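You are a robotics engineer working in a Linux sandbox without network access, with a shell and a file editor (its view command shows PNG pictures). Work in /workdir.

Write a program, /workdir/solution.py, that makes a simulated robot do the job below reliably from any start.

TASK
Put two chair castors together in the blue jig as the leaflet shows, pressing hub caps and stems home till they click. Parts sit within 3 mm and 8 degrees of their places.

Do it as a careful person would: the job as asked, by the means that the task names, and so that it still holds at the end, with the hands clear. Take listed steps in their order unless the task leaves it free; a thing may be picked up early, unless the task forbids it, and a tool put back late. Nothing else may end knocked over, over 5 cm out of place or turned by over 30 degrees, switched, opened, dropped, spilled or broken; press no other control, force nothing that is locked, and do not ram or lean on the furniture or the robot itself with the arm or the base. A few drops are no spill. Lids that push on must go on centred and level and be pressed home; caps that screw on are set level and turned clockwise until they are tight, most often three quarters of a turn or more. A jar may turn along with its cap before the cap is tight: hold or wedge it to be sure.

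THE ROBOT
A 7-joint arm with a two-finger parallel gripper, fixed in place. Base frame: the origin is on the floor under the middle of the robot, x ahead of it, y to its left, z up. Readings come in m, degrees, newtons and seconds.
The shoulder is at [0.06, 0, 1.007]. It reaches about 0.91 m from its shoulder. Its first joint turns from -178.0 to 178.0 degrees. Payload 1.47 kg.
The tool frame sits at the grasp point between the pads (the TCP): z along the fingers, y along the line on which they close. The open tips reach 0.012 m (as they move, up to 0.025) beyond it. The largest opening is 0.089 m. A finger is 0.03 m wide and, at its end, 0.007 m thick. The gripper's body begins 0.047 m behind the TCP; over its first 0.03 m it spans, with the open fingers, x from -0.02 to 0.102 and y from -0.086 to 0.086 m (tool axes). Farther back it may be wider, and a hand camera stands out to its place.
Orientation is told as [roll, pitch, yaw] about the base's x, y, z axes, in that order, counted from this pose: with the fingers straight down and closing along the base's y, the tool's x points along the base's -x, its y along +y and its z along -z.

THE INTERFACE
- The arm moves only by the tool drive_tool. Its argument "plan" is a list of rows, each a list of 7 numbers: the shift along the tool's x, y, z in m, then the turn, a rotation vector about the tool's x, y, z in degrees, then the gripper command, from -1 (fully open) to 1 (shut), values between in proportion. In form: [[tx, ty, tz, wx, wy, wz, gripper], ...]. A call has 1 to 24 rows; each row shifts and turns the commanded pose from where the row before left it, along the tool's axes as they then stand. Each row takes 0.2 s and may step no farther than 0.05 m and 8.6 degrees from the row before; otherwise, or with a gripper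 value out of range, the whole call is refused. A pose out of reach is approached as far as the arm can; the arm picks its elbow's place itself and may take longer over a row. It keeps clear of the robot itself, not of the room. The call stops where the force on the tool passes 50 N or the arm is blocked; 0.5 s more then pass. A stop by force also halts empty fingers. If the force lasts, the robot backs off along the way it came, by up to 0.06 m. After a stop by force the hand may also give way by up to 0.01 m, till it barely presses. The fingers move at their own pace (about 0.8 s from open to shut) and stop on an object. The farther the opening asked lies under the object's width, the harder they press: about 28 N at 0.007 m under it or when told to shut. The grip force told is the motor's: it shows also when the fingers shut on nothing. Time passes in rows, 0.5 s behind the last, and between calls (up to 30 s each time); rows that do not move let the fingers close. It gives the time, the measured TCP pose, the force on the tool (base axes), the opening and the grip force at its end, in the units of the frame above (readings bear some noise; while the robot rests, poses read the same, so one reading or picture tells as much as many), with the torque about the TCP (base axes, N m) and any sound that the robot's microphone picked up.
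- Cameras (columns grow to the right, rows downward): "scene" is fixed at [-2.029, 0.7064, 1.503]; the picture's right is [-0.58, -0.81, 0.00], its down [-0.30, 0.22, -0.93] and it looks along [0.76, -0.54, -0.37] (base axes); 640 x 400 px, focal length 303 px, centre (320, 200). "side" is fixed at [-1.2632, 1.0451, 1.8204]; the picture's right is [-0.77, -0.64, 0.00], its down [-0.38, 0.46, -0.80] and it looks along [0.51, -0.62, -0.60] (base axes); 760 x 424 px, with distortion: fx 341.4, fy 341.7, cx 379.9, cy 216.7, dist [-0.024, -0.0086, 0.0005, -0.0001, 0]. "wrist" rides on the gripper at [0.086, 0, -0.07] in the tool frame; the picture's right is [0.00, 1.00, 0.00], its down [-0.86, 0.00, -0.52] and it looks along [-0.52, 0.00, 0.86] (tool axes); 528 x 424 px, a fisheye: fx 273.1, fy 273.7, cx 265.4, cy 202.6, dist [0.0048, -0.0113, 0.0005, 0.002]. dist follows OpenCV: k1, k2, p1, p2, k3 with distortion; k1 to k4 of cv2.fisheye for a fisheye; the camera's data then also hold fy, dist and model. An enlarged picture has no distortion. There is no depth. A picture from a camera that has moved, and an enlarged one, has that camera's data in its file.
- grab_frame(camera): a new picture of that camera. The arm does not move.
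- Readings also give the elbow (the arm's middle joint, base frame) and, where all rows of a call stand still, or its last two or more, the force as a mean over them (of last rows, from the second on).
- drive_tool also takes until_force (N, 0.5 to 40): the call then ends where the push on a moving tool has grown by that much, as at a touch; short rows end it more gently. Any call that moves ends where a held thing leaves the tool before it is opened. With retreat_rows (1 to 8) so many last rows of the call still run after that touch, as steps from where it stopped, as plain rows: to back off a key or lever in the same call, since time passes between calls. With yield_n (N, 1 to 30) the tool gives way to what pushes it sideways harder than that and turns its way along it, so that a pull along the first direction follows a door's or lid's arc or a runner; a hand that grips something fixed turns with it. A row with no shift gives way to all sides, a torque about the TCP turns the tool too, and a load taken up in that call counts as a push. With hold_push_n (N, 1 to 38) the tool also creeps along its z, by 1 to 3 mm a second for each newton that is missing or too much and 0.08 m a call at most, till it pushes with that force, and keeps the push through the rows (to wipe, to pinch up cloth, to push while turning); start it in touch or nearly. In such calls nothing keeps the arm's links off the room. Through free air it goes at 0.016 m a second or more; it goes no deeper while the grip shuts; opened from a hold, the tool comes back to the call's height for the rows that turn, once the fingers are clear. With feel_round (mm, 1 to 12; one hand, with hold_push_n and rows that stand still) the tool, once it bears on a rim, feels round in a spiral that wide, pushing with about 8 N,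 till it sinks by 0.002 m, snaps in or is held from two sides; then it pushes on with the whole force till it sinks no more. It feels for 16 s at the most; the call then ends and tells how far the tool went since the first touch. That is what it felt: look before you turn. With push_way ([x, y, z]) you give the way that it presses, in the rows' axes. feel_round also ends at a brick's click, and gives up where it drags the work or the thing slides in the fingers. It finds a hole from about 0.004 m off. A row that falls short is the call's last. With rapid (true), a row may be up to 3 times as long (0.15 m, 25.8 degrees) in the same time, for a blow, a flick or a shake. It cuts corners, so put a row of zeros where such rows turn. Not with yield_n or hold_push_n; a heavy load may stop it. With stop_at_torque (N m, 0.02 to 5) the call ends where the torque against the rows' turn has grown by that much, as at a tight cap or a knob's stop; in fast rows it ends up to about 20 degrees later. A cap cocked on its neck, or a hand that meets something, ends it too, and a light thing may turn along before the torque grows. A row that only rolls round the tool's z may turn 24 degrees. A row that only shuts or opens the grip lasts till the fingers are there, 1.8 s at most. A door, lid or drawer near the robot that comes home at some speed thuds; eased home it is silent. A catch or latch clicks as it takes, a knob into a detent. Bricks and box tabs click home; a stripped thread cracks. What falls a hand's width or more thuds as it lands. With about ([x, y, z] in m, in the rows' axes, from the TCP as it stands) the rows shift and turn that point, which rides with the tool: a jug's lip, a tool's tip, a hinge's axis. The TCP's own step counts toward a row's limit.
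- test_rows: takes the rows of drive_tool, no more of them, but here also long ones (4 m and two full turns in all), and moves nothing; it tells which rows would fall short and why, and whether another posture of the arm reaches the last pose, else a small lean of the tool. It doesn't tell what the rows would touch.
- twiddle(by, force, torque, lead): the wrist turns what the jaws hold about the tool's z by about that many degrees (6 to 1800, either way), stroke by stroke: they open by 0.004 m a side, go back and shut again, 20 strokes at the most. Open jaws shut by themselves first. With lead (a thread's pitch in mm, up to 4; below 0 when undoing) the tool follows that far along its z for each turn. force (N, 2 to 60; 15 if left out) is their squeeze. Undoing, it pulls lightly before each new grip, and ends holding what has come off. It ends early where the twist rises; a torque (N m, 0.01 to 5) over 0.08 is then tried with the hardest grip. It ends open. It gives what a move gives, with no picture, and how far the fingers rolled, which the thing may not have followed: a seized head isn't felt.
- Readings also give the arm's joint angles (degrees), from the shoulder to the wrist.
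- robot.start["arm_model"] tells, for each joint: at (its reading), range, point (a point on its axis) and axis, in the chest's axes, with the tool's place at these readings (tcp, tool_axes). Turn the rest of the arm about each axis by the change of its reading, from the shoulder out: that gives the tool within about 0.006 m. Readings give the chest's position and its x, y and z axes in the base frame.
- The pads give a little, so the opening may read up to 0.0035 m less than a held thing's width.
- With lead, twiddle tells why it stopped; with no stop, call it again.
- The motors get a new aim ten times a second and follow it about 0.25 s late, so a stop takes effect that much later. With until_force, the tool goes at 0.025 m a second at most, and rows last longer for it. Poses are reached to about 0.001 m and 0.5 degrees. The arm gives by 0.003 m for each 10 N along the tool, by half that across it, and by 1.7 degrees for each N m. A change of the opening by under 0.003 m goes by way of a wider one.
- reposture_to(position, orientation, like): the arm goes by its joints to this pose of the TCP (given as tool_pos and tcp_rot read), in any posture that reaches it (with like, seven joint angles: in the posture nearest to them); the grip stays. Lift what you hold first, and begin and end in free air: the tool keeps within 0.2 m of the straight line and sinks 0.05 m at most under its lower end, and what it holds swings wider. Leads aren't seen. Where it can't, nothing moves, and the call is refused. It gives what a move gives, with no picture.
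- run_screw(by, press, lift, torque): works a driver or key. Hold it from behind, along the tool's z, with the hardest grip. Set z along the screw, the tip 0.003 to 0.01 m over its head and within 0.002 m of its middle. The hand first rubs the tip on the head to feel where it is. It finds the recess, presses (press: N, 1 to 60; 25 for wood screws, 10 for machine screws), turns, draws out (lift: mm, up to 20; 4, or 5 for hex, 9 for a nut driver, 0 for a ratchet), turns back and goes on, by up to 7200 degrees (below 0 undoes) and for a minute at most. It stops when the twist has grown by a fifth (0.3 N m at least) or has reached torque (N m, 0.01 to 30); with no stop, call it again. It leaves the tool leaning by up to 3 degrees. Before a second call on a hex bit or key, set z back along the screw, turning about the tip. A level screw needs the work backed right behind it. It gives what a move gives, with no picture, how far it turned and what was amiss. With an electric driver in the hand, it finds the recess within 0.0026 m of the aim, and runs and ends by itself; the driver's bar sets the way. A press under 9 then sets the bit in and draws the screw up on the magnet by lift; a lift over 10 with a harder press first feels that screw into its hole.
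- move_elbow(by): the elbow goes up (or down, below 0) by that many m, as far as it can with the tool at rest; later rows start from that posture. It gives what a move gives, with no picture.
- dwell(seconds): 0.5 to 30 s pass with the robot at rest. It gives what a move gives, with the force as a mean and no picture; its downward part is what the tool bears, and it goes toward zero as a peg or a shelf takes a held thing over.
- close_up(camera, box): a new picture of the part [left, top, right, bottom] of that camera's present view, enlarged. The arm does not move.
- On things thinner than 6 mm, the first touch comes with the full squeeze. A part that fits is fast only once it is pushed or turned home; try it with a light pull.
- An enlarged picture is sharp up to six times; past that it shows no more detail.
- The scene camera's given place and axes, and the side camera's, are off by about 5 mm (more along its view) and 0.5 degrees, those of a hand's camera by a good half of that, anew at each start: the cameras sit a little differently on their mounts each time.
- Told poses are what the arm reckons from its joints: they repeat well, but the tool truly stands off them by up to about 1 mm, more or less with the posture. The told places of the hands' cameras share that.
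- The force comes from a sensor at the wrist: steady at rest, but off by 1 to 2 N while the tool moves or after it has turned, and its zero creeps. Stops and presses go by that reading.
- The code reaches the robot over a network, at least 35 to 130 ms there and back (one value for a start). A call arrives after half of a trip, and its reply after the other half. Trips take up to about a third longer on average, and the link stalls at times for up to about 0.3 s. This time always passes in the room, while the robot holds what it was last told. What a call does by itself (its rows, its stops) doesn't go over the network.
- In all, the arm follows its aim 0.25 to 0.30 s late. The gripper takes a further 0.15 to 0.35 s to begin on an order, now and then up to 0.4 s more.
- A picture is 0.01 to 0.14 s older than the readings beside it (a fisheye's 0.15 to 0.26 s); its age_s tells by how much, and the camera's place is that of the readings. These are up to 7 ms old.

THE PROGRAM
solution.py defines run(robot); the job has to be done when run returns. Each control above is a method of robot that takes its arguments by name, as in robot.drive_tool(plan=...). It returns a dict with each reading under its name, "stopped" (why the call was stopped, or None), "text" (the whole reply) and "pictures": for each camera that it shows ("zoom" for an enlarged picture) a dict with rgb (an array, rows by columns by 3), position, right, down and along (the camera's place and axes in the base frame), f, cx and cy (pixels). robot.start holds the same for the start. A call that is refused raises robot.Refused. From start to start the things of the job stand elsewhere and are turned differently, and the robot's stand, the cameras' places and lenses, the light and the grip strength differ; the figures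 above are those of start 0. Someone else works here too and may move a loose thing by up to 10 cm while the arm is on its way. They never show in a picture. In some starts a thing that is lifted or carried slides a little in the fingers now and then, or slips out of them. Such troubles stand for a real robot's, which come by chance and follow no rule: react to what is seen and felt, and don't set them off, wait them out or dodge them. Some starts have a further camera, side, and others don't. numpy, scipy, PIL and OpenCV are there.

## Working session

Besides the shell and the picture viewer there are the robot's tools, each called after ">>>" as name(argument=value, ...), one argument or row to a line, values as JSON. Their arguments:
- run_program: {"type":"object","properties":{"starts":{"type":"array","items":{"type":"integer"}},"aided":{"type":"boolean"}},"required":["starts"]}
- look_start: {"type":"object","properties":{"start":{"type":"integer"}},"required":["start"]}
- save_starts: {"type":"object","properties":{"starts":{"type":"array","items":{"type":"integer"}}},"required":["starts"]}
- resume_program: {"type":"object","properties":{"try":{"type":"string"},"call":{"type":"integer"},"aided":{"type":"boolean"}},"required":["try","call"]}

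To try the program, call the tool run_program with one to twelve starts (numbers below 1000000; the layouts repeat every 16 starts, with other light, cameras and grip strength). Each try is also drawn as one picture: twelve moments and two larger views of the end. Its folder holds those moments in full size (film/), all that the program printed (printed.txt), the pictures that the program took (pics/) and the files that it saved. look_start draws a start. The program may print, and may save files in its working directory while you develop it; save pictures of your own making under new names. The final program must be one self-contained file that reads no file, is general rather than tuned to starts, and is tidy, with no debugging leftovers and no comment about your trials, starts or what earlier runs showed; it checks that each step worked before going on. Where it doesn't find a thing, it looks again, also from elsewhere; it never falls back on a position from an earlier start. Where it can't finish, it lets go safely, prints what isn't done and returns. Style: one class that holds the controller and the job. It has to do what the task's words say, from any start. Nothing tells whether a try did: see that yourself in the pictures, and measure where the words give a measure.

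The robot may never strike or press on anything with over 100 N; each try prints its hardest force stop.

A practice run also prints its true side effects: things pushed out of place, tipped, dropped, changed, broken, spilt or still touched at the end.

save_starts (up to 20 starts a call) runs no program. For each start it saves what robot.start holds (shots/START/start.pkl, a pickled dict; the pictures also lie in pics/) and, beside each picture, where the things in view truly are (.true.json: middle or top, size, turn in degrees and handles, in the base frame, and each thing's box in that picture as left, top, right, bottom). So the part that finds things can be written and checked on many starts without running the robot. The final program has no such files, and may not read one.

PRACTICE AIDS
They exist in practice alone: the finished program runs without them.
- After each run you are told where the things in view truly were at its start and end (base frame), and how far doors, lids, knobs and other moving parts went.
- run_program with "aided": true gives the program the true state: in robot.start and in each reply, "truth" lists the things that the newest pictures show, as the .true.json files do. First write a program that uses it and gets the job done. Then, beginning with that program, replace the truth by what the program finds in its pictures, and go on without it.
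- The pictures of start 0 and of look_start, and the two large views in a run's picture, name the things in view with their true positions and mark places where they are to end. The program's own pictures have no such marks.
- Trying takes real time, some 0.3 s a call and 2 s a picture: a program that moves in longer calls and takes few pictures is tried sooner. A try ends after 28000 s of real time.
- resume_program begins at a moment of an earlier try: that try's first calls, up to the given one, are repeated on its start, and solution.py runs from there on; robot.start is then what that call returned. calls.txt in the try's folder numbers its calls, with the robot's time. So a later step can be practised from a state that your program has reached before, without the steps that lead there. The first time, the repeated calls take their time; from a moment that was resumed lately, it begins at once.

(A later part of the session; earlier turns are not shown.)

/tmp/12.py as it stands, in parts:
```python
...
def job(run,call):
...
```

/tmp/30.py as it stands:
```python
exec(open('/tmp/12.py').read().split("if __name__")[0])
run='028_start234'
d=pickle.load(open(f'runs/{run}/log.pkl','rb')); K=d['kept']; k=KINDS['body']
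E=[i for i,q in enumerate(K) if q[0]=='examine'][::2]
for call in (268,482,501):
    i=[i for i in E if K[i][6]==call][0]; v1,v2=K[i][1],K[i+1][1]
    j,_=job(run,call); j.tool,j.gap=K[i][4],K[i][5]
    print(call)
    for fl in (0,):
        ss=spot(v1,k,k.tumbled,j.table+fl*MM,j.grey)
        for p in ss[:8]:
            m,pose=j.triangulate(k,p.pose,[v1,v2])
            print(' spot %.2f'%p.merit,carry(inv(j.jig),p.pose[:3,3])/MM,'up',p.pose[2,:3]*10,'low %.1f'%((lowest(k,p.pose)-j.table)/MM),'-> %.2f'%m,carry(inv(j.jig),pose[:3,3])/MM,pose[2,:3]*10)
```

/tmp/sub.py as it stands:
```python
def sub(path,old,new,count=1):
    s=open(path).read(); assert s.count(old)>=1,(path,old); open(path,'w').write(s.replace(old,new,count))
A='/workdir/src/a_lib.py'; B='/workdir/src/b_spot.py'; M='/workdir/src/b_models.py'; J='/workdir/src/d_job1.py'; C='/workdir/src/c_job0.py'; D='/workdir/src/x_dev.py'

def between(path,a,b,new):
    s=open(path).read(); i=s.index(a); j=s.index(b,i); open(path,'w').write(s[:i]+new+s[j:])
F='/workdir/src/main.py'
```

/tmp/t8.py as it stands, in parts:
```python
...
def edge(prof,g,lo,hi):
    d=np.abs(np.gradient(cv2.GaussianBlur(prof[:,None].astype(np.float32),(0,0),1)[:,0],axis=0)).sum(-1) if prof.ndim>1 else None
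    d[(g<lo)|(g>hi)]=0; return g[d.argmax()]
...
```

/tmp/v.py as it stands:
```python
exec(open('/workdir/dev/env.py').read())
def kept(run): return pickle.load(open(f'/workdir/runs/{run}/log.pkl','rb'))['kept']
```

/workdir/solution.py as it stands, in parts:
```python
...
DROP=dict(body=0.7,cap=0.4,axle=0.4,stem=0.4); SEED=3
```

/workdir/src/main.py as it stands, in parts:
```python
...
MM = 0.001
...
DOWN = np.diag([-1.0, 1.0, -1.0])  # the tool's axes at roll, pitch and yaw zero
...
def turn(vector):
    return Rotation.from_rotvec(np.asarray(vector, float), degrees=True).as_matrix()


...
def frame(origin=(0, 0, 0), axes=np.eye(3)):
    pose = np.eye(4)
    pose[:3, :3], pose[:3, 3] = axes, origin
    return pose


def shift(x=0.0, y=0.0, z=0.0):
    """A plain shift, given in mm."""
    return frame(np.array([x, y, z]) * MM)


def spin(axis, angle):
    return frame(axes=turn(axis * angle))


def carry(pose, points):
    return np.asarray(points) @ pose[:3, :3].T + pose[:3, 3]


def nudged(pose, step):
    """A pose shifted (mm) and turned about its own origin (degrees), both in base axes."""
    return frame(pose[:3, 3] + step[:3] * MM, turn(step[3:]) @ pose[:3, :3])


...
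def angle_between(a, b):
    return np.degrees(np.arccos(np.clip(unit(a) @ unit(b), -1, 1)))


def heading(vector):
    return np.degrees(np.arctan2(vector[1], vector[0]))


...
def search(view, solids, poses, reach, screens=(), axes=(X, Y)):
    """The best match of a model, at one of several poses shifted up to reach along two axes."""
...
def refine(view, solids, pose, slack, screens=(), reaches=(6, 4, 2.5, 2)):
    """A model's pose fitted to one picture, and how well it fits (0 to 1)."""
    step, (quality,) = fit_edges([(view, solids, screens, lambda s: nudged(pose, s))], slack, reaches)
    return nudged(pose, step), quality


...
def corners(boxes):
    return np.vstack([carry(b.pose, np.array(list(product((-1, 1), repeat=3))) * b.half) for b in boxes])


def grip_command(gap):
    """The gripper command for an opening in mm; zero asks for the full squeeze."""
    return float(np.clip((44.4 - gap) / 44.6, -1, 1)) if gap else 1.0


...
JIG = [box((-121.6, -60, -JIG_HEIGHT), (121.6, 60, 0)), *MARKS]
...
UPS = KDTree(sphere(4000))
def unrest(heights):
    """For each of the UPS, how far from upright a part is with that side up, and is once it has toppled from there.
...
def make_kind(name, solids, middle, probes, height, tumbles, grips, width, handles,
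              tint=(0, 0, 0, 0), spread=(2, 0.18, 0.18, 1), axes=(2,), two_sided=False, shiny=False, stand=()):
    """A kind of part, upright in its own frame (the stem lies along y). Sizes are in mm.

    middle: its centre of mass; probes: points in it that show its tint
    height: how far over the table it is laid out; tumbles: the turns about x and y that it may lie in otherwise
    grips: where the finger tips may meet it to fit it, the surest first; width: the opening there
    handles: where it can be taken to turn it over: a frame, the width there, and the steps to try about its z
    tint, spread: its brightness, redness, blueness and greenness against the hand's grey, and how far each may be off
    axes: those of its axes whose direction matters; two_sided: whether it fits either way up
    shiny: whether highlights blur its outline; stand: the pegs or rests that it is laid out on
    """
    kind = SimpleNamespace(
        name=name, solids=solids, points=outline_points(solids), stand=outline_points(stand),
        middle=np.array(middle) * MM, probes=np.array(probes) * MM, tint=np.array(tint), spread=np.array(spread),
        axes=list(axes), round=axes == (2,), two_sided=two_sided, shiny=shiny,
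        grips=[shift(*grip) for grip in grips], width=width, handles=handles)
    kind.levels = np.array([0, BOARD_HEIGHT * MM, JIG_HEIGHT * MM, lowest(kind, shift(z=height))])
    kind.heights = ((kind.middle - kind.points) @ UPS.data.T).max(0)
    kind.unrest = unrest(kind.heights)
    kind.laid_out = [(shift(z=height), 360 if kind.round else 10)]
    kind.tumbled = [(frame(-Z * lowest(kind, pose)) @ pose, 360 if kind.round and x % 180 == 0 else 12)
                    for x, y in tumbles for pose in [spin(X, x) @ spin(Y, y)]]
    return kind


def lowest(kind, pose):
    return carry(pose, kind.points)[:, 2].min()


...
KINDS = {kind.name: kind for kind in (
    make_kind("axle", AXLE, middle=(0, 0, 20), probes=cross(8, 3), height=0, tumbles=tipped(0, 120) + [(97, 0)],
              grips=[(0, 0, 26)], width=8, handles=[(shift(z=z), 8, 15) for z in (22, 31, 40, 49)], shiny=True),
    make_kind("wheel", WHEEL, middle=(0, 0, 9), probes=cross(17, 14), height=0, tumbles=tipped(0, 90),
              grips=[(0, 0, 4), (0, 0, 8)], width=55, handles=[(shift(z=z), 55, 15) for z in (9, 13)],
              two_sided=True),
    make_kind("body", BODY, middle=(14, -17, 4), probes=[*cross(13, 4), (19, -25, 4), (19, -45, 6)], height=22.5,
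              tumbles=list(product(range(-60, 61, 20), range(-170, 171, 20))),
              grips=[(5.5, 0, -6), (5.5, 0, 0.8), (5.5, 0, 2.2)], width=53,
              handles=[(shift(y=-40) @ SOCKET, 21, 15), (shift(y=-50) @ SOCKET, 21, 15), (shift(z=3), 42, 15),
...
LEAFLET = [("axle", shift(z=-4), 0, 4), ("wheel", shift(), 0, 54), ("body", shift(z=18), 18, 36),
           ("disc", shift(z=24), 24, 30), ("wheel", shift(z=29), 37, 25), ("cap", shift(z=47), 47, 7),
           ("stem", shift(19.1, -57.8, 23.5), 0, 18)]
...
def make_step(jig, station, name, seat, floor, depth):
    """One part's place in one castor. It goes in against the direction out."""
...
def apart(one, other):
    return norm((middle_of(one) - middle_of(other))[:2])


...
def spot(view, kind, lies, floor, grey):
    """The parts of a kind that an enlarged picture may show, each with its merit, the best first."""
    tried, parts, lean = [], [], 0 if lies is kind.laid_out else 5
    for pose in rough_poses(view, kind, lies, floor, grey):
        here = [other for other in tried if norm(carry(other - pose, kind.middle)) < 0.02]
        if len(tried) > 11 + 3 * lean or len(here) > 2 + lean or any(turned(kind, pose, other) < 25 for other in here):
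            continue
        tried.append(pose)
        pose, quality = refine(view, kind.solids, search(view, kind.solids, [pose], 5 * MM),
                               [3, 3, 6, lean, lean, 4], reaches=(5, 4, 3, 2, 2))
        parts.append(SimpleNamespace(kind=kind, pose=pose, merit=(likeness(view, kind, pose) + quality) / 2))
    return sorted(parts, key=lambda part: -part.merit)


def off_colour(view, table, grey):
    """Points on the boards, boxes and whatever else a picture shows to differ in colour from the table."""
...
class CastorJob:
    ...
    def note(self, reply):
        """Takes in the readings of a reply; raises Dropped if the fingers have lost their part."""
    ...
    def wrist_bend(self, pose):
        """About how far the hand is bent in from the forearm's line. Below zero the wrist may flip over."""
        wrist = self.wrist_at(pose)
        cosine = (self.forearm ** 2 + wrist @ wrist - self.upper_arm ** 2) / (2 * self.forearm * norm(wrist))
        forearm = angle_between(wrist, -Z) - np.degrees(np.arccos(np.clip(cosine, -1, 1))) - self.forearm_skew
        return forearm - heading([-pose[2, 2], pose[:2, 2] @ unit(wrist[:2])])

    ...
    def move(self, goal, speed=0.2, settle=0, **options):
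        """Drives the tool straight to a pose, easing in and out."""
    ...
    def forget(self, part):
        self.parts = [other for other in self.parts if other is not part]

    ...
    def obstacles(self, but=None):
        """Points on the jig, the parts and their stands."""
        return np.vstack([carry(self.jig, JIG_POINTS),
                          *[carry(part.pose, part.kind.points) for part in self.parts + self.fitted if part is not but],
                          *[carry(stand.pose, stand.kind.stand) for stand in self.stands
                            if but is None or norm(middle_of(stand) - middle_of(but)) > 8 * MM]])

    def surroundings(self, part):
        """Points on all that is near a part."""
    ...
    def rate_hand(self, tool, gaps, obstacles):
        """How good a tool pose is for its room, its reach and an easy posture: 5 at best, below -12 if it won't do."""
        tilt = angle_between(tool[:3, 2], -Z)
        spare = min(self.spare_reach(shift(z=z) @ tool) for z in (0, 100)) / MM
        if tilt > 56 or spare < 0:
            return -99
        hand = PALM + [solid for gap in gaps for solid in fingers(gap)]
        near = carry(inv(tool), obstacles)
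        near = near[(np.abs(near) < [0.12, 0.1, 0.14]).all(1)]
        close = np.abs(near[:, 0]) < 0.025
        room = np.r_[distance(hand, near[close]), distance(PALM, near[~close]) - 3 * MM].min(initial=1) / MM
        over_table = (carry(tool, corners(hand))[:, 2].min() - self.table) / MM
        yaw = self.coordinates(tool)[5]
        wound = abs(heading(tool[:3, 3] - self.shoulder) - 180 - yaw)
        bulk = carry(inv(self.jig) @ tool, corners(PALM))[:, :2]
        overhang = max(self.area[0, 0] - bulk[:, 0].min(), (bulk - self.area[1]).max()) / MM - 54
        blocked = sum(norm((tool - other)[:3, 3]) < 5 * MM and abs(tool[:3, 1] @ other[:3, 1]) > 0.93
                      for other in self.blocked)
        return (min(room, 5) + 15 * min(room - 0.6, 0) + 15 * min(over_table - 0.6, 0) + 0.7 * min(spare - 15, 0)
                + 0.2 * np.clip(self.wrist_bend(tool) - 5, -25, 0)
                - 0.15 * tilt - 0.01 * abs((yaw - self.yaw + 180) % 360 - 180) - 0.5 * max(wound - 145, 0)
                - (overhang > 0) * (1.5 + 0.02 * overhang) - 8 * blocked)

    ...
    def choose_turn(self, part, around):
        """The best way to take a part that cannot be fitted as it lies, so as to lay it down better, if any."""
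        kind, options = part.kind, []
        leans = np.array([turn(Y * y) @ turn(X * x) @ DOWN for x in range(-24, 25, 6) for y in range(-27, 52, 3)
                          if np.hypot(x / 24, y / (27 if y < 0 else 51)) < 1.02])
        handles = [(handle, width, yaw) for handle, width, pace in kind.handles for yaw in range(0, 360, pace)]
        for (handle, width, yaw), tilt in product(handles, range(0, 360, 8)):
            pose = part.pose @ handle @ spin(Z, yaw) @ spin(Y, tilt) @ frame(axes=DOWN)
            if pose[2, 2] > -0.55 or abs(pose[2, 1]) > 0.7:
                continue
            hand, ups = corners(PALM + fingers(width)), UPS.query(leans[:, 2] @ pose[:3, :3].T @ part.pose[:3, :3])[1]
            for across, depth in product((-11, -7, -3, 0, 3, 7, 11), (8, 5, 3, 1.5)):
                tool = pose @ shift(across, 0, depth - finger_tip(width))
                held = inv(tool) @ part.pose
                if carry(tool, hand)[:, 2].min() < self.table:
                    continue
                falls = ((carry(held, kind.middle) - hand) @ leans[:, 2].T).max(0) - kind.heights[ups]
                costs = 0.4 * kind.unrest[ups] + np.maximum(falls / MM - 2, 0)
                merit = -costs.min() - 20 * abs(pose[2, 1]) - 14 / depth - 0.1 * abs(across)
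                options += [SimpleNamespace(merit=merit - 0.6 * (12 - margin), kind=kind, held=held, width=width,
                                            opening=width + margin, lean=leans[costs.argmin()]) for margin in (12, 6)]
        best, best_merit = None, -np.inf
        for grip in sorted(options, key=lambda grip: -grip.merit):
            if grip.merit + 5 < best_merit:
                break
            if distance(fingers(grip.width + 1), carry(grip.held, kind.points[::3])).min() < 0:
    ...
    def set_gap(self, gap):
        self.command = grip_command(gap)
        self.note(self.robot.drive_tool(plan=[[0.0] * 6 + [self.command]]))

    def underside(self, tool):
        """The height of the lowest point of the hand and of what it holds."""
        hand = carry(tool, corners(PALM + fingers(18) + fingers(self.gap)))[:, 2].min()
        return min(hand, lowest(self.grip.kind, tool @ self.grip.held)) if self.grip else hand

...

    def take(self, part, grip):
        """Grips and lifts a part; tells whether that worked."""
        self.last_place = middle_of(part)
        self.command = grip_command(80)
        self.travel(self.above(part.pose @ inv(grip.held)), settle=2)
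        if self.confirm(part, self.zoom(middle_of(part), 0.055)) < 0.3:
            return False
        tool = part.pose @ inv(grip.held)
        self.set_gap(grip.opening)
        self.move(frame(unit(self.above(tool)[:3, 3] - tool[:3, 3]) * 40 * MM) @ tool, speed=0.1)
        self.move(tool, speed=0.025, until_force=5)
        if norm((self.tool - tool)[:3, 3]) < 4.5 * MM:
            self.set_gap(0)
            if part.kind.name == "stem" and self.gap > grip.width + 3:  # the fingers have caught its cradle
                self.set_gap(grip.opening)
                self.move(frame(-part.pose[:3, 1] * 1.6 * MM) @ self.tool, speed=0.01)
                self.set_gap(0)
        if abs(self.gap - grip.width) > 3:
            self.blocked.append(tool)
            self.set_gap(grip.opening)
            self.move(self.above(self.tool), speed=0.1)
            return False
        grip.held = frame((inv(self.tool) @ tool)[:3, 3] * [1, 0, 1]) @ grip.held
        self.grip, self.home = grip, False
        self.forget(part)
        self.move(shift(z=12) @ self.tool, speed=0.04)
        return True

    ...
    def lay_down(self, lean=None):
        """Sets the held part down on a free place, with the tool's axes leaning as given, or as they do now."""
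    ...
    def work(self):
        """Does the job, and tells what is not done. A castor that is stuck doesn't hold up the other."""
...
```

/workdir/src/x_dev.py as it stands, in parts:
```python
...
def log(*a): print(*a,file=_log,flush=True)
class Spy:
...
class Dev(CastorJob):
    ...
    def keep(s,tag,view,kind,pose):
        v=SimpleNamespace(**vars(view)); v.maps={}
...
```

```bash
cd /workdir && cat /tmp/body_before.txt; python - <<'E'
exec(open('/tmp/sub.py').read())
sub(F,'''              tint=(0, 0, 0, 0), spread=(2, 0.18, 0.18, 1), axes=(2,), two_sided=False, shiny=False, stand=()):''',
'''              rests=(), tint=(0, 0, 0, 0), spread=(2, 0.18, 0.18, 1), axes=(2,), two_sided=False, shiny=False,
              stand=()):''')
sub(F,'''    grips: where the finger tips''','''    rests: the likeliest of such turns, which are searched more finely
    grips: where the finger tips''')
sub(F,'''    kind.tumbled = [(frame(-Z * lowest(kind, pose)) @ pose, 360 if kind.round and x % 180 == 0 else 12)
                    for x, y in tumbles for pose in [spin(X, x) @ spin(Y, y)]]''',
'''    kind.tumbled = [(frame(-Z * lowest(kind, pose)) @ pose, 360 if kind.round and x % 180 == 0 else yaw_step)
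                    for turns, yaw_step in ((tumbles, 12), (rests, 4)) for x, y in turns
                    for pose in [spin(X, x) @ spin(Y, y)]]''')
sub(F,'''              tumbles=list(product(range(-60, 61, 20), range(-170, 171, 20))),
''','''              tumbles=[*product(range(-60, 61, 20), range(-170, 171, 20)), (-90, 0), (90, 0)],
              rests=[(2, -12), (0, -163), (2, 90)],
''')
sub(F,'''        pose, quality = refine(view, kind.solids, search(view, kind.solids, [pose], 5 * MM),
                               [3, 3, 6, lean, lean, 4], reaches=(5, 4, 3, 2, 2))''',
'''        poses = [nudged(pose, np.r_[0, 0, 0, Z * yaw]) for yaw in ([0] if kind.round else [0, -lean, lean])]
        pose, quality = refine(view, kind.solids, search(view, kind.solids, poses, 5 * MM),
                               [3, 3, 6, lean, lean, 4], reaches=(5, 4, 3, 2, 2))''')
E
python /tmp/30.py
```

```text
021_start11 273 body seek 0.47 exam 0.71 err 0.0 0  253s
021_start11 303 body seek 0.62 exam 0.80 err 0.0 0  165s
268
 spot 0.78 [ 146.46 -155.59  -12.14] up [2.03 0.65 9.77] low -1.0 -> 0.67 [ 146.66 -156.73  -13.28] [2.11 0.56 9.76]
 spot 0.44 [ 142.58 -151.47    7.29] up [-5.19 -0.24  8.55] low -0.2 -> -0.56 [ 142.12 -155.67  -13.46] [-4.66 -0.53  8.83]
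 spot 0.44 [ 145.12 -152.54    3.3 ] up [-1.83 -3.38  9.23] low 0.6 -> -0.33 [ 144.65 -157.36  -11.85] [-2.15 -3.12  9.26]
 spot 0.42 [ 148.28 -155.55   -6.6 ] up [ 4.75 -3.16  8.21] low -2.6 -> 0.11 [ 147.78 -158.25  -10.28] [ 4.83 -2.69  8.34]
 spot 0.40 [ 142.81 -150.05   13.02] up [-7.14 -3.4   6.12] low -1.2 -> 0.24 [ 143.14 -152.63   14.42] [-7.18 -3.26  6.15]
 spot 0.36 [ 145.18 -157.04   -1.45] up [ 1.41 -6.19  7.73] low -0.3 -> -0.12 [ 144.85 -159.76  -11.26] [ 1.06 -5.64  8.19]
 spot 0.36 [ 146.38 -150.8     8.48] up [-1.49  3.41  9.28] low -2.7 -> -0.46 [ 146.23 -154.99   -7.5 ] [-0.79  3.22  9.44]
 spot 0.35 [ 145.71 -150.2    10.51] up [-1.55  3.51  9.23] low -1.4 -> -0.44 [ 145.67 -155.81  -14.02] [-1.04  2.28  9.68]
482
 spot 0.78 [ 179.88 -188.7   -12.  ] up [2.1  0.61 9.76] low -0.6 -> 0.77 [ 179.83 -188.88  -12.39] [2.06 0.58 9.77]
 spot 0.35 [ 181.95 -182.83    2.72] up [-1.55 -3.54  9.22] low 0.4 -> -0.57 [ 181.26 -190.58  -19.26] [-1.33 -2.61  9.56]
 spot 0.35 [ 180.31 -187.11    7.76] up [-5.3   0.07  8.48] low -0.0 -> -0.67 [ 179.2  -190.29  -13.22] [-5.46 -0.8   8.34]
 spot 0.32 [ 185.36 -156.21    6.42] up [10.    0.04 -0.07] low 1.4 -> -0.78 [ 183.14 -158.27  -17.11] [ 9.98  0.57 -0.12]
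 spot 0.32 [ 180.26 -181.04   11.66] up [-1.84  3.53  9.17] low -0.9 -> -0.39 [ 179.4  -184.04   -4.07] [-1.32  3.36  9.33]
 spot 0.31 [ 181.73 -182.84   23.81] up [-7.23  3.45  5.99] low -0.4 -> -0.73 [ 179.81 -188.46    1.77] [-7.16  3.15  6.23]
 spot 0.31 [ 182.67 -177.37   40.57] up [-5.89  6.38 -4.96] low -2.3 -> -1.12 [ 181.17 -182.18   13.69] [-6.02  6.   -5.27]
 spot 0.30 [ 207.12 -152.11   49.37] up [-4.57  8.74  1.68] low 2.0 -> -0.80 [ 209.01 -158.8    25.47] [-4.52  8.78  1.59]
501
 spot 0.79 [ 179.87 -187.92  -12.06] up [2.12 0.6  9.75] low -0.7 -> 0.75 [ 179.61 -188.75  -12.4 ] [2.02 0.58 9.78]
 spot 0.53 [ 179.84 -187.94  -12.1 ] up [ 2.18 -0.3   9.75] low -0.7 -> 0.49 [ 179.74 -188.09  -12.42] [ 2.21 -0.29  9.75]
 spot 0.42 [ 183.99 -182.75   23.59] up [-7.39  3.13  5.96] low 0.8 -> -0.65 [ 180.9  -187.8    -0.76] [-7.48  2.56  6.12]
 spot 0.40 [ 181.36 -183.32    6.81] up [-5.08  0.22  8.61] low -0.4 -> -0.58 [ 179.25 -192.02  -14.57] [-4.79 -0.58  8.76]
 spot 0.37 [ 181.5  -185.09   13.36] up [-7.37 -3.42  5.83] low -1.4 -> -1.00 [ 180.52 -192.54  -16.35] [-6.13 -3.48  7.09]
 spot 0.36 [ 183.39 -184.16    2.25] up [-1.85 -3.47  9.19] low -0.7 -> -0.48 [ 181.53 -189.38  -18.27] [-1.63 -2.1   9.64]
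 spot 0.36 [ 228.45 -164.43   17.34] up [-9.41 -0.02  3.38] low 0.4 -> 0.28 [ 227.93 -164.96   16.98] [-9.46  0.05  3.24]
 spot 0.36 [ 185.49 -152.47    4.99] up [10.    0.16 -0.18] low -0.1 -> -0.79 [ 184.34 -158.71  -18.26] [10.    0.1   0.02]
```

```bash
cd /workdir && top -bn1 | head -12; cat /tmp/body_before.txt; grep -h "real" runs/028*/log.txt; env | grep -i thread; head -20 dev/tools.py
```

```text
top - 19:01:04 up 12:59,  0 users,  load average: 2.26, 1.41, 1.02
Tasks: 84 total, 2 running, 82 sleep, 0 d-sleep, 0 stopped, 0 zombie
%Cpu(s): 71.1 us,  0.0 sy,  0.0 ni,  0.0 id,  0.0 wa,  0.0 hi,  0.0 si, 28.9 st 
MiB Mem :   3984.7 total,   3009.8 free,    733.1 used,    479.4 buff/cache     
MiB Swap:      0.0 total,      0.0 free,      0.0 used.   3251.6 avail Mem 

  PID USER      PR  NI    VIRT    RES    SHR S  %CPU  %MEM     TIME+ COMMAND
31318 agent     20   0  869448 406988  50776 R 143.1  10.0  11:30.93 python3.13
    1 root      10 -10   67124  14316   9976 S   0.0   0.4   3:23.18 process_a+
    2 root      20   0       0      0      0 S   0.0   0.0   0:00.01 kthreadd
    3 root      20   0       0      0      0 S   0.0   0.0   0:00.00 pool_work+
    4 root       0 -20       0      0      0 I   0.0   0.0   0:00.00 kworker/R+
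021_start11 273 body seek 0.47 exam 0.71 err 0.0 0  253s
021_start11 303 body seek 0.62 exam 0.80 err 0.0 0  165s
real 2855 cpu 1183 rss 361
real 1347 cpu 342 rss 338
real 2352 cpu 942 rss 344
real 3848 cpu 2073 rss 384
real 1077 cpu 234 rss 291
import pickle,json,sys,time,glob
import numpy as np, cv2
from PIL import Image
sys.path.insert(0,'/workdir/dev')
np.set_printoptions(precision=2,suppress=True,linewidth=200)
U=np.array([1,-1,0])/2**.5; V=np.array([1,1,0])/2**.5
def loadpic(path):
    d=json.load(open(path[:-4]+'.json')); d['rgb']=np.array(Image.open(path).convert('RGB'))
    for k in ('position','right','down','along','dist'):
        if k in d: d[k]=np.array(d[k])
    return d
def grid(ims,cols,out='/tmp/a.png',size=None):
    if size: ims=[cv2.resize(i,(size,int(size*i.shape[0]/i.shape[1])),interpolation=cv2.INTER_AREA) for i in ims]
    h=max(i.shape[0] for i in ims); w=max(i.shape[1] for i in ims)
    rows=(len(ims)+cols-1)//cols
    W=np.zeros((rows*h,cols*w,3),np.uint8)
    for k,i in enumerate(ims): W[k//cols*h:k//cols*h+i.shape[0],k%cols*w:k%cols*w+i.shape[1]]=i
    Image.fromarray(W).save(out)
def overlay(M,view,items,scale=1.5,gain=1.0,text=None,screens=(),spacing=None):
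    im=cv2.resize(np.clip(view.rgb*gain,0,255).astype(np.uint8),None,fx=scale,fy=scale,interpolation=cv2.INTER_CUBIC)
```

```bash
kill -- -$(cat /tmp/bash_jobs.1000/ab6960f1c923/pid); cd /workdir && cat > /tmp/32.py <<'E'
exec(open('/tmp/12.py').read().split("if __name__")[0])
import cProfile,pstats
cv2.setNumThreads(1)
run='028_start234'
d=pickle.load(open(f'runs/{run}/log.pkl','rb')); K=d['kept']; k=KINDS['body']
i=[i for i,q in enumerate(K) if q[0]=='examine' and q[6]==268][0]; v1=K[i][1]; sv=[q for q in K[:i] if q[0]=='seek'][-1][1]
j,_=job(run,268)
for v in (v1,sv):
    pr=cProfile.Profile(); pr.enable(); spot(v,k,k.tumbled,j.table,j.grey); pr.disable()
    pstats.Stats(pr).sort_stats('cumtime').print_stats(9)
E
OMP_NUM_THREADS=1 OPENBLAS_NUM_THREADS=1 python /tmp/32.py | grep -v '^$' | cut -c1-120
```

```text
         6354705 function calls (6309225 primitive calls) in 25.129 seconds
   Ordered by: cumulative time
   List reduced from 213 to 9 due to restriction <9>
   ncalls  tottime  percall  cumtime  percall filename:lineno(function)
        1    0.019    0.019   25.134   25.134 main.py:621(spot)
        1    1.061    1.061   21.617   21.617 main.py:584(rough_poses)
     1868    1.068    0.001   14.972    0.008 main.py:161(visible_edges)
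     3736    4.732    0.001    9.604    0.003 main.py:109(distance)
   130411    4.346    0.000    4.346    0.000 {method 'reduce' of 'numpy.ufunc' objects}
    17004    0.838    0.000    4.200    0.000 main.py:236(edge_score)
     7580    1.321    0.000    3.864    0.001 main.py:130(edges_of)
     9340    0.029    0.000    3.820    0.000 main.py:163(<genexpr>)
         15290017 function calls (15190393 primitive calls) in 63.953 seconds
   Ordered by: cumulative time
   List reduced from 213 to 9 due to restriction <9>
   ncalls  tottime  percall  cumtime  percall filename:lineno(function)
        1    0.022    0.022   63.966   63.966 main.py:621(spot)
        1    4.858    4.858   61.977   61.977 main.py:584(rough_poses)
     4124    2.239    0.001   32.647    0.008 main.py:161(visible_edges)
     8248    9.868    0.001   20.466    0.002 main.py:109(distance)
   343498   10.628    0.000   10.628    0.000 {method 'reduce' of 'numpy.ufunc' objects}
   179772    9.290    0.000    9.319    0.000 main.py:183(project)
    16604    2.987    0.000    8.837    0.001 main.py:130(edges_of)
    20620    0.063    0.000    8.836    0.000 main.py:163(<genexpr>)
    37782    1.892    0.000    8.534    0.000 main.py:236(edge_score)
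```

```bash
cd /workdir && python - <<'E'
exec(open('/tmp/sub.py').read())
sub(F,'''        leans = np.array([turn(Y * y) @ turn(X * x) @ DOWN for x in range(-24, 25, 6) for y in range(-27, 52, 3)
                          if np.hypot(x / 24, y / (27 if y < 0 else 51)) < 1.02])
''','''        tips = np.array([(x, y) for x in range(-24, 25, 6) for y in range(-60, 64, 3) if np.hypot(x / 24, y / 63) < 1.02])
        leans = np.array([turn(Y * y) @ turn(X * x) @ DOWN for x, y in tips])
        strains = 0.45 * np.maximum(np.hypot(tips[:, 0] / 24, np.maximum(tips[:, 1] / 51, -tips[:, 1] / 27)) - 1, 0)
        strains *= np.where(tips[:, 1] < 0, 27, 51)
''')
sub(F,"costs = 0.4 * kind.unrest[ups] + np.maximum(falls / MM - 2, 0)","costs = 0.4 * kind.unrest[ups] + np.maximum(falls / MM - 2, 0) + strains")
sub(F,"if tilt > 56 or spare < 0:","if tilt > 65 or spare < 0:")
sub(F,"near = near[(np.abs(near) < [0.12, 0.1, 0.14]).all(1)]","near = near[(np.abs(near) < [0.12, 0.1, 0.2]).all(1)]")
E
cat > /tmp/33.py <<'E'
exec(open('/tmp/12.py').read().split("if __name__")[0])
cv2.setNumThreads(1)
def plan(j,part):
    k=part.kind
    g=j.choose_turn(part,j.surroundings(part))
    if g is None: print('None'); return
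    tool=part.pose@inv(g.held); up=g.lean[2]@g.held[:3,:3]
    j.grip=g; j.gap=g.width; out=[]
    j.travel=lambda t,*a,**k: None; j.release=lambda: None
    def mv(t,**k): out.append(t); return {'stopped':1}
    j.move=mv; j.forget(part); j.lay_down(g.lean); t=shift(z=-10)@out[0]
    around=np.vstack([j.obstacles(),j.clutter])
    print(k.name,'tilt %.0f'%angle_between(part.pose[:3,2],Z),'merit %.0f'%g.merit,'w',g.width,'pick %.0f (%+.0f) rate %.0f bend %.0f'%(angle_between(tool[:3,2],-Z),np.degrees(np.arcsin(tool[2,0])),j.rate_hand(tool,[g.width,g.opening],j.surroundings(part)),j.wrist_bend(tool)),
      '| up',up*10,'raw %.0f unrest %.0f'%(angle_between(up,Z),k.unrest[UPS.query(up)[1]]),'| lay %.0f (%+.0f) rate %.0f bend %.0f fall %.0f'%(angle_between(t[:3,2],-Z),np.degrees(np.arcsin(t[2,0])),j.rate_hand(t,[g.width,g.opening],around),j.wrist_bend(t),(lowest(k,t@g.held)-j.table)/MM),flush=True)
    j.grip=None
if __name__=='__main__':
  for run,calls in eval(sys.argv[1]):
    for call in calls:
        j,d=job(run,call); E=[x for x in d['kept'] if x[0]=='examine']; e=min(E[::2],key=lambda x:abs(x[6]-call)); k=KINDS[e[2]]
        part=SimpleNamespace(kind=k,pose=e[3]); j.parts=[p for p in j.parts if apart(p,part)>0.01]; j.overview=e[1]
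        print(run[4:],call,end=' '); plan(j,part)
E
export OMP_NUM_THREADS=1 OPENBLAS_NUM_THREADS=1; time python /tmp/33.py "[('028_start226',[218,355,382,412]),('028_start231',[222,308,338]),('021_start11',[273,303]),('021_start7',[565]),('021_start9',[120,150]),('021_start2',[291])]"
```

```text
start226 218 body tilt 131 merit -25 w 42 pick 27 (-27) rate -0 bend 20 | up [-7.71  2.07  6.02] raw 53 unrest 57 | lay 51 (+51) rate -4 bend 55 fall 1
start226 355 body tilt 137 merit -46 w 21 pick 41 (+41) rate -8 bend 101 | up [2.4  9.59 1.49] raw 81 unrest 94 | lay 32 (-27) rate -17 bend 33 fall 2
start226 382 body tilt 162 merit -45 w 42 pick 26 (-26) rate -3 bend 24 | up [ 9.56 -0.    2.92] raw 73 unrest 79 | lay 63 (+63) rate -10 bend 71 fall 5
start226 412 body tilt 162 merit -46 w 42 pick 26 (-26) rate -4 bend 24 | up [ 9.56 -0.    2.92] raw 73 unrest 79 | lay 63 (+63) rate -10 bend 71 fall 5
start231 222 body tilt 162 merit -47 w 21 pick 56 (+56) rate -10 bend -41 | up [-0.93 -9.34  3.46] raw 70 unrest 75 | lay 57 (-57) rate -73 bend 96 fall 1
start231 308 body tilt 162 merit -45 w 42 pick 27 (-27) rate -4 bend 8 | up [9.56 0.   2.92] raw 73 unrest 79 | lay 63 (+63) rate -11 bend 98 fall 5
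start231 338 body tilt 162 merit -45 w 42 pick 26 (-26) rate -3 bend 23 | up [9.56 0.   2.92] raw 73 unrest 79 | lay 63 (+63) rate -11 bend 98 fall 5
start11 273 body tilt 132 merit -46 w 21 pick 33 (+32) rate -6 bend 69 | up [2.03 9.59 1.98] raw 79 unrest 83 | lay 32 (-27) rate -9 bend 63 fall 2
start11 303 body tilt 162 merit -45 w 42 pick 26 (-26) rate -3 bend 32 | up [ 9.56 -0.    2.92] raw 73 unrest 79 | lay 63 (+63) rate -11 bend 73 fall 5
start7 565 cap tilt 49 merit -4 w 22 pick 1 (-1) rate 1 bend 40 | up [ 0.  0. 10.] raw 0 unrest 0 | lay 48 (+48) rate -3 bend 26 fall 4
start9 120 axle tilt 98 merit -27 w 8 pick 10 (-10) rate -4 bend 68 | up [ 0.   -4.23  9.06] raw 25 unrest 45 | lay 63 (+63) rate -6 bend 17 fall 1
start9 150 axle tilt 97 merit -15 w 8 pick 17 (-17) rate -2 bend 5 | up [-0.   -3.42  9.4 ] raw 20 unrest 19 | lay 60 (+60) rate -6 bend 16 fall 1
start2 291 body tilt 27 merit -7 w 42 pick 4 (-3) rate 1 bend 46 | up [-0. -0. 10.] raw 0 unrest 5 | lay 24 (+24) rate 1 bend 16 fall 1
real	0m36.903s
user	0m36.411s
sys	0m0.356s
```

```bash
cd /workdir && python - <<'E'
exec(open('/tmp/sub.py').read())
between(F,"        tips = np.array([(x, y) for x in range(-24","        handles = [(handle",'''        tips = [(x, y) for x in range(-24, 25, 6) for y in range(-27, 52, 3)
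                if np.hypot(x / 24, y / (27 if y < 0 else 51)) < 1.02] + [(0, 57), (0, 63)]
        leans = np.array([turn(Y * y) @ turn(X * x) @ DOWN for x, y in tips])
        strains = np.array([0.45 * max(y - 51, 0) for _, y in tips])
''')
sub(F,'''        if norm((self.tool - tool)[:3, 3]) < 4.5 * MM:
            self.set_gap(0)
''','''        if norm((self.tool - tool)[:3, 3]) < 4.5 * MM:
            if part.kind.name in ("body", "disc") and self.underside(tool) < self.table + 4 * MM:
                self.feel_table()
            self.set_gap(0)
''')
sub(F,'''    def take(self, part, grip):''','''    def feel_table(self):
        """Brings the finger tips just over the table by touch, so that they get hold of a thin edge."""
        self.move(shift(z=-6) @ self.tool, speed=0.005, until_force=2.5)
        self.move(shift(z=2) @ self.tool, speed=0.005)

    def take(self, part, grip):''')
E
cat > src/x_resume.py <<'E'

def run(robot):
    d=pickle.load(open(f'/workdir/runs/{RUN}/log.pkl','rb')); st=[s for s in d['states'] if s[0]==CALL][0]
    first=pickle.load(open('/workdir/shots/%s/start.pkl'%RUN.split('start')[1],'rb'))
    spy=Spy(robot); spy.start=first; spy.n=CALL
    j=Dev(spy); j.states=[d['states'][0]]; j.rng=np.random.default_rng(SEED); j.DROP=DROP if isinstance(DROP,dict) else dict.fromkeys(KINDS,DROP)
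    j.note(robot.dwell(seconds=0.5)); j.command=grip_command(j.gap)
    n,j.jig,j.mount,j.grey,parts,fitted=st; j.table=j.jig[2,3]-0.016; j.yaw=heading(j.jig[:3,0])-90
    P=lambda L:[SimpleNamespace(kind=KINDS[x[0]],pose=x[1],merit=x[2]) for x in L]
    j.parts=P(parts); j.stands=P(d['states'][0][4])
    j.steps=[make_step(j.jig,s,*row) for row in LEAFLET for s in (0,1)]
    for s in j.steps: s.done=any(norm(s.pose-p)<1e-6 for _,p in fitted)
    looks=[k[1] for k in d['kept'] if k[0]=='look'][:8]; j.kept+=d['kept'][:0]
    xy=((-0.1, 0.01), (-0.3, 0.01), (-0.3, -0.17), (-0.1, -0.17),(0.1, -0.17), (0.3, -0.17), (0.3, 0.01), (0.1, 0.01))
    j.tiles=[(carry(j.jig,(x,y,-0.016)),v) for (x,y),v in zip(xy,looks)]
    for v in looks: j.keep('look',v,KINDS['cap'],np.eye(4))
    j.clutter=np.vstack([off_colour(v,j.table,j.grey) for v in looks])
    sp=carry(inv(j.jig),[*carry(j.jig,corners(JIG[:1])),*map(middle_of,j.stands)]); j.area=np.array([sp.min(0)[:2],sp.max(0)[:2]])
    j.last_place=np.array(carry(j.jig,np.array(LASTP)*MM)); j.prepare=lambda: None
    j.steps=j.steps[:UPTO]; del d
    try: j.work(); print([st.tries for st in j.steps])
    except Exception as e: log(traceback.format_exc()); print('CRASHED',repr(e),[st.tries for st in j.steps])
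    pickle.dump(dict(kept=j.kept,states=j.states),open('log.pkl','wb'))
E
cat > mkr.sh <<'E'
# usage: mkr.sh RUN CALL "LAST_PLACE" UPTO
cd /workdir/src; cat main.py x_dev.py x_resume.py > ../solution.py; echo "DROP=0; SEED=0; RUN='$1'; CALL=$2; LASTP=$3; UPTO=$4" >> ../solution.py; cd /tmp; python -c "exec(open('/workdir/solution.py').read())"
E
bash mkr.sh 028_start226 399 "(220,-100,0)" 6; sed -n 397,401p runs/028_start226/calls.txt
```

```text
397 958.2 s drive_tool
398 959.4 s drive_tool
399 961.7 s drive_tool
400 963.7 s drive_tool
401 969.2 s drive_tool
```

>>> save_starts(
  starts=[226,231,234],
)

```text
shots/226: start.pkl, pics/000_scene.true.json, pics/000_wrist.true.json, pics/000_side.true.json
shots/231: start.pkl, pics/000_scene.true.json, pics/000_wrist.true.json, pics/000_side.true.json
shots/234: start.pkl, pics/000_scene.true.json, pics/000_wrist.true.json, pics/000_side.true.json
```

>>> resume_program(
  try="028_start226",
  call=399,
)

```text
start 226: the program ran to its end; ended at 1745 s after 234 calls; force stops 0; side effects: none; picture: runs/030_start226/film.png
truly, at the start (base frame, m): castor axle middle [0.231, 0.708, 0.759], turned 75.0 degrees; grey castor wheel middle [0.06, 0.552, 0.739], turned -45.0 degrees; grey castor wheel middle [-0.02, 0.585, 0.739], turned -148.0 degrees; castor body middle [0.107, 0.656, 0.757], turned -18.0 degrees; brake disc middle [0.121, 0.453, 0.752], turned -42.0 degrees; castor axle middle [0.244, 0.467, 0.759], turned -60.0 degrees; grey castor wheel middle [0.343, 0.224, 0.739], turned 7.0 degrees; grey castor wheel middle [0.444, 0.302, 0.739], turned -120.0 degrees; castor body middle [0.464, 0.434, 0.757], turned -43.0 degrees; brake disc middle [0.214, 0.371, 0.752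], turned -42.0 degrees; hub cap middle [0.365, 0.363, 0.736], turned -46.0 degrees; castor stem middle [0.1, 0.494, 0.758], turned -42.0 degrees; hub cap middle [0.315, 0.4, 0.736], turned 167.0 degrees; castor stem middle [0.256, 0.354, 0.758], turned -42.0 degrees; castor parts board middle [0.178, 0.424, 0.743], turned -42.0 degrees
truly, at the end (base frame, m): castor axle middle [0.346, 0.515, 0.771], turned 75.0 degrees; grey castor wheel middle [0.06, 0.552, 0.739], turned -45.0 degrees; grey castor wheel middle [-0.02, 0.585, 0.739], turned -148.0 degrees; castor body middle [0.337, 0.498, 0.769], turned -45.0 degrees; brake disc middle [0.118, 0.455, 0.752], turned -41.0 degrees; castor axle middle [0.26, 0.6, 0.771], turned -60.0 degrees; grey castor wheel middle [0.346, 0.515, 0.755], turned -74.0 degrees; grey castor wheel middle [0.26, 0.6, 0.755], turned 148.0 degrees; castor body middle [0.251, 0.583, 0.769], turned -45.0 degrees; brake disc middle [0.211, 0.373, 0.752], turned -41.0 degrees; hub cap middle [0.365, 0.363, 0.736], turned -46.0 degrees; castor stem middle [0.097, 0.495, 0.758], turned -41.0 degrees; hub cap middle [0.315, 0.4, 0.736], turned 167.0 degrees; castor stem middle [0.254, 0.356, 0.758], turned -41.0 degrees; castor parts board middle [0.175, 0.426, 0.743], turned -41.0 degrees; body rest middle [0.468, 0.438, 0.745], turned -43.0 degrees
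Both castors are put together, with caps and stems clicked home.
[0, 0, 0, 0, 0, 7]
```

```bash
cd /workdir && grep -v confirm runs/030_start226/log.txt | cut -c1-150; ls runs/030_start226/film | head -20
```

```text
body 1 t=963 call 399
   examine body [ 210.2 -109.1   -3.7] merit 0.92>0.84 tilt 162 low 0.0
   seek body found 72s
   grip None
   turn -45.4 tilt 26
   take True gap 42.0
   laid down [ 200.  -140.    22.1]
body 2 t=1092 call 434
   examine body [ 174.  -134.5   -3.9] merit 0.74>0.73 tilt 162 low 0.0
   seek body found 69s
   grip None
   turn -49.3 tilt 27
   take True gap 42.0
   laid down [ 200.  -140.    23.3]
body 3 t=1213 call 471
   examine body [ 200.8 -125.8   -3.9] merit 0.76>0.74 tilt 162 low 0.0
   seek body found 71s
   grip None
   turn -54.3 tilt 19
   take True gap 42.0
   laid down [ 200.  -140.    24.9]
body 4 t=1339 call 512
   examine body [ 172.2 -133.    16.1] merit 0.84>0.90 tilt 90 low 0.0
   seek body found 72s
   grip None
   turn -8.3 tilt 34
   take True gap 42.0
   laid down [ 180.  -140.    -0.5]
body 5 t=1452 call 542
   examine body [ 156.7 -132.9  -11.6] merit 0.81>0.83 tilt 12 low 0.0
   seek body found 73s
   grip -11.8 tilt 12 open 6
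      ! 563 stopped in row 1: the held thing left the tool; the commanded pose is   
   take False gap 59.2
body 6 t=1552 call 565
   examine body [ 137.3 -142.3  -11.5] merit 0.56>0.81 tilt 12 low 0.0
   grip None
   turn -5.6 tilt 3
   take True gap 21.7
   laid down [ 180.  -140.    -3.5]
body 7 t=1624 call 592
   examine body [ 167.3 -121.6  -11.6] merit 0.82>0.81 tilt 12 low 0.0
   seek body found 69s
   grip 0.1 tilt 12 open 12
   take True gap 53.2
   hold [-0.8 -0.   0.2] [-0.2  1.7 -2.3] q 0.77 gap 53.2
   left 0.0 of 36 [0.0, 0.2, 0.2]
   proud 0.5 [0.1 1.  0.5] m 0.77
00_0s.png
01_50s.png
02_84s.png
03_135s.png
04_212s.png
05_352s.png
06_523s.png
07_746s.png
08_945s.png
09_1193s.png
10_1410s.png
11_1745s.png
```

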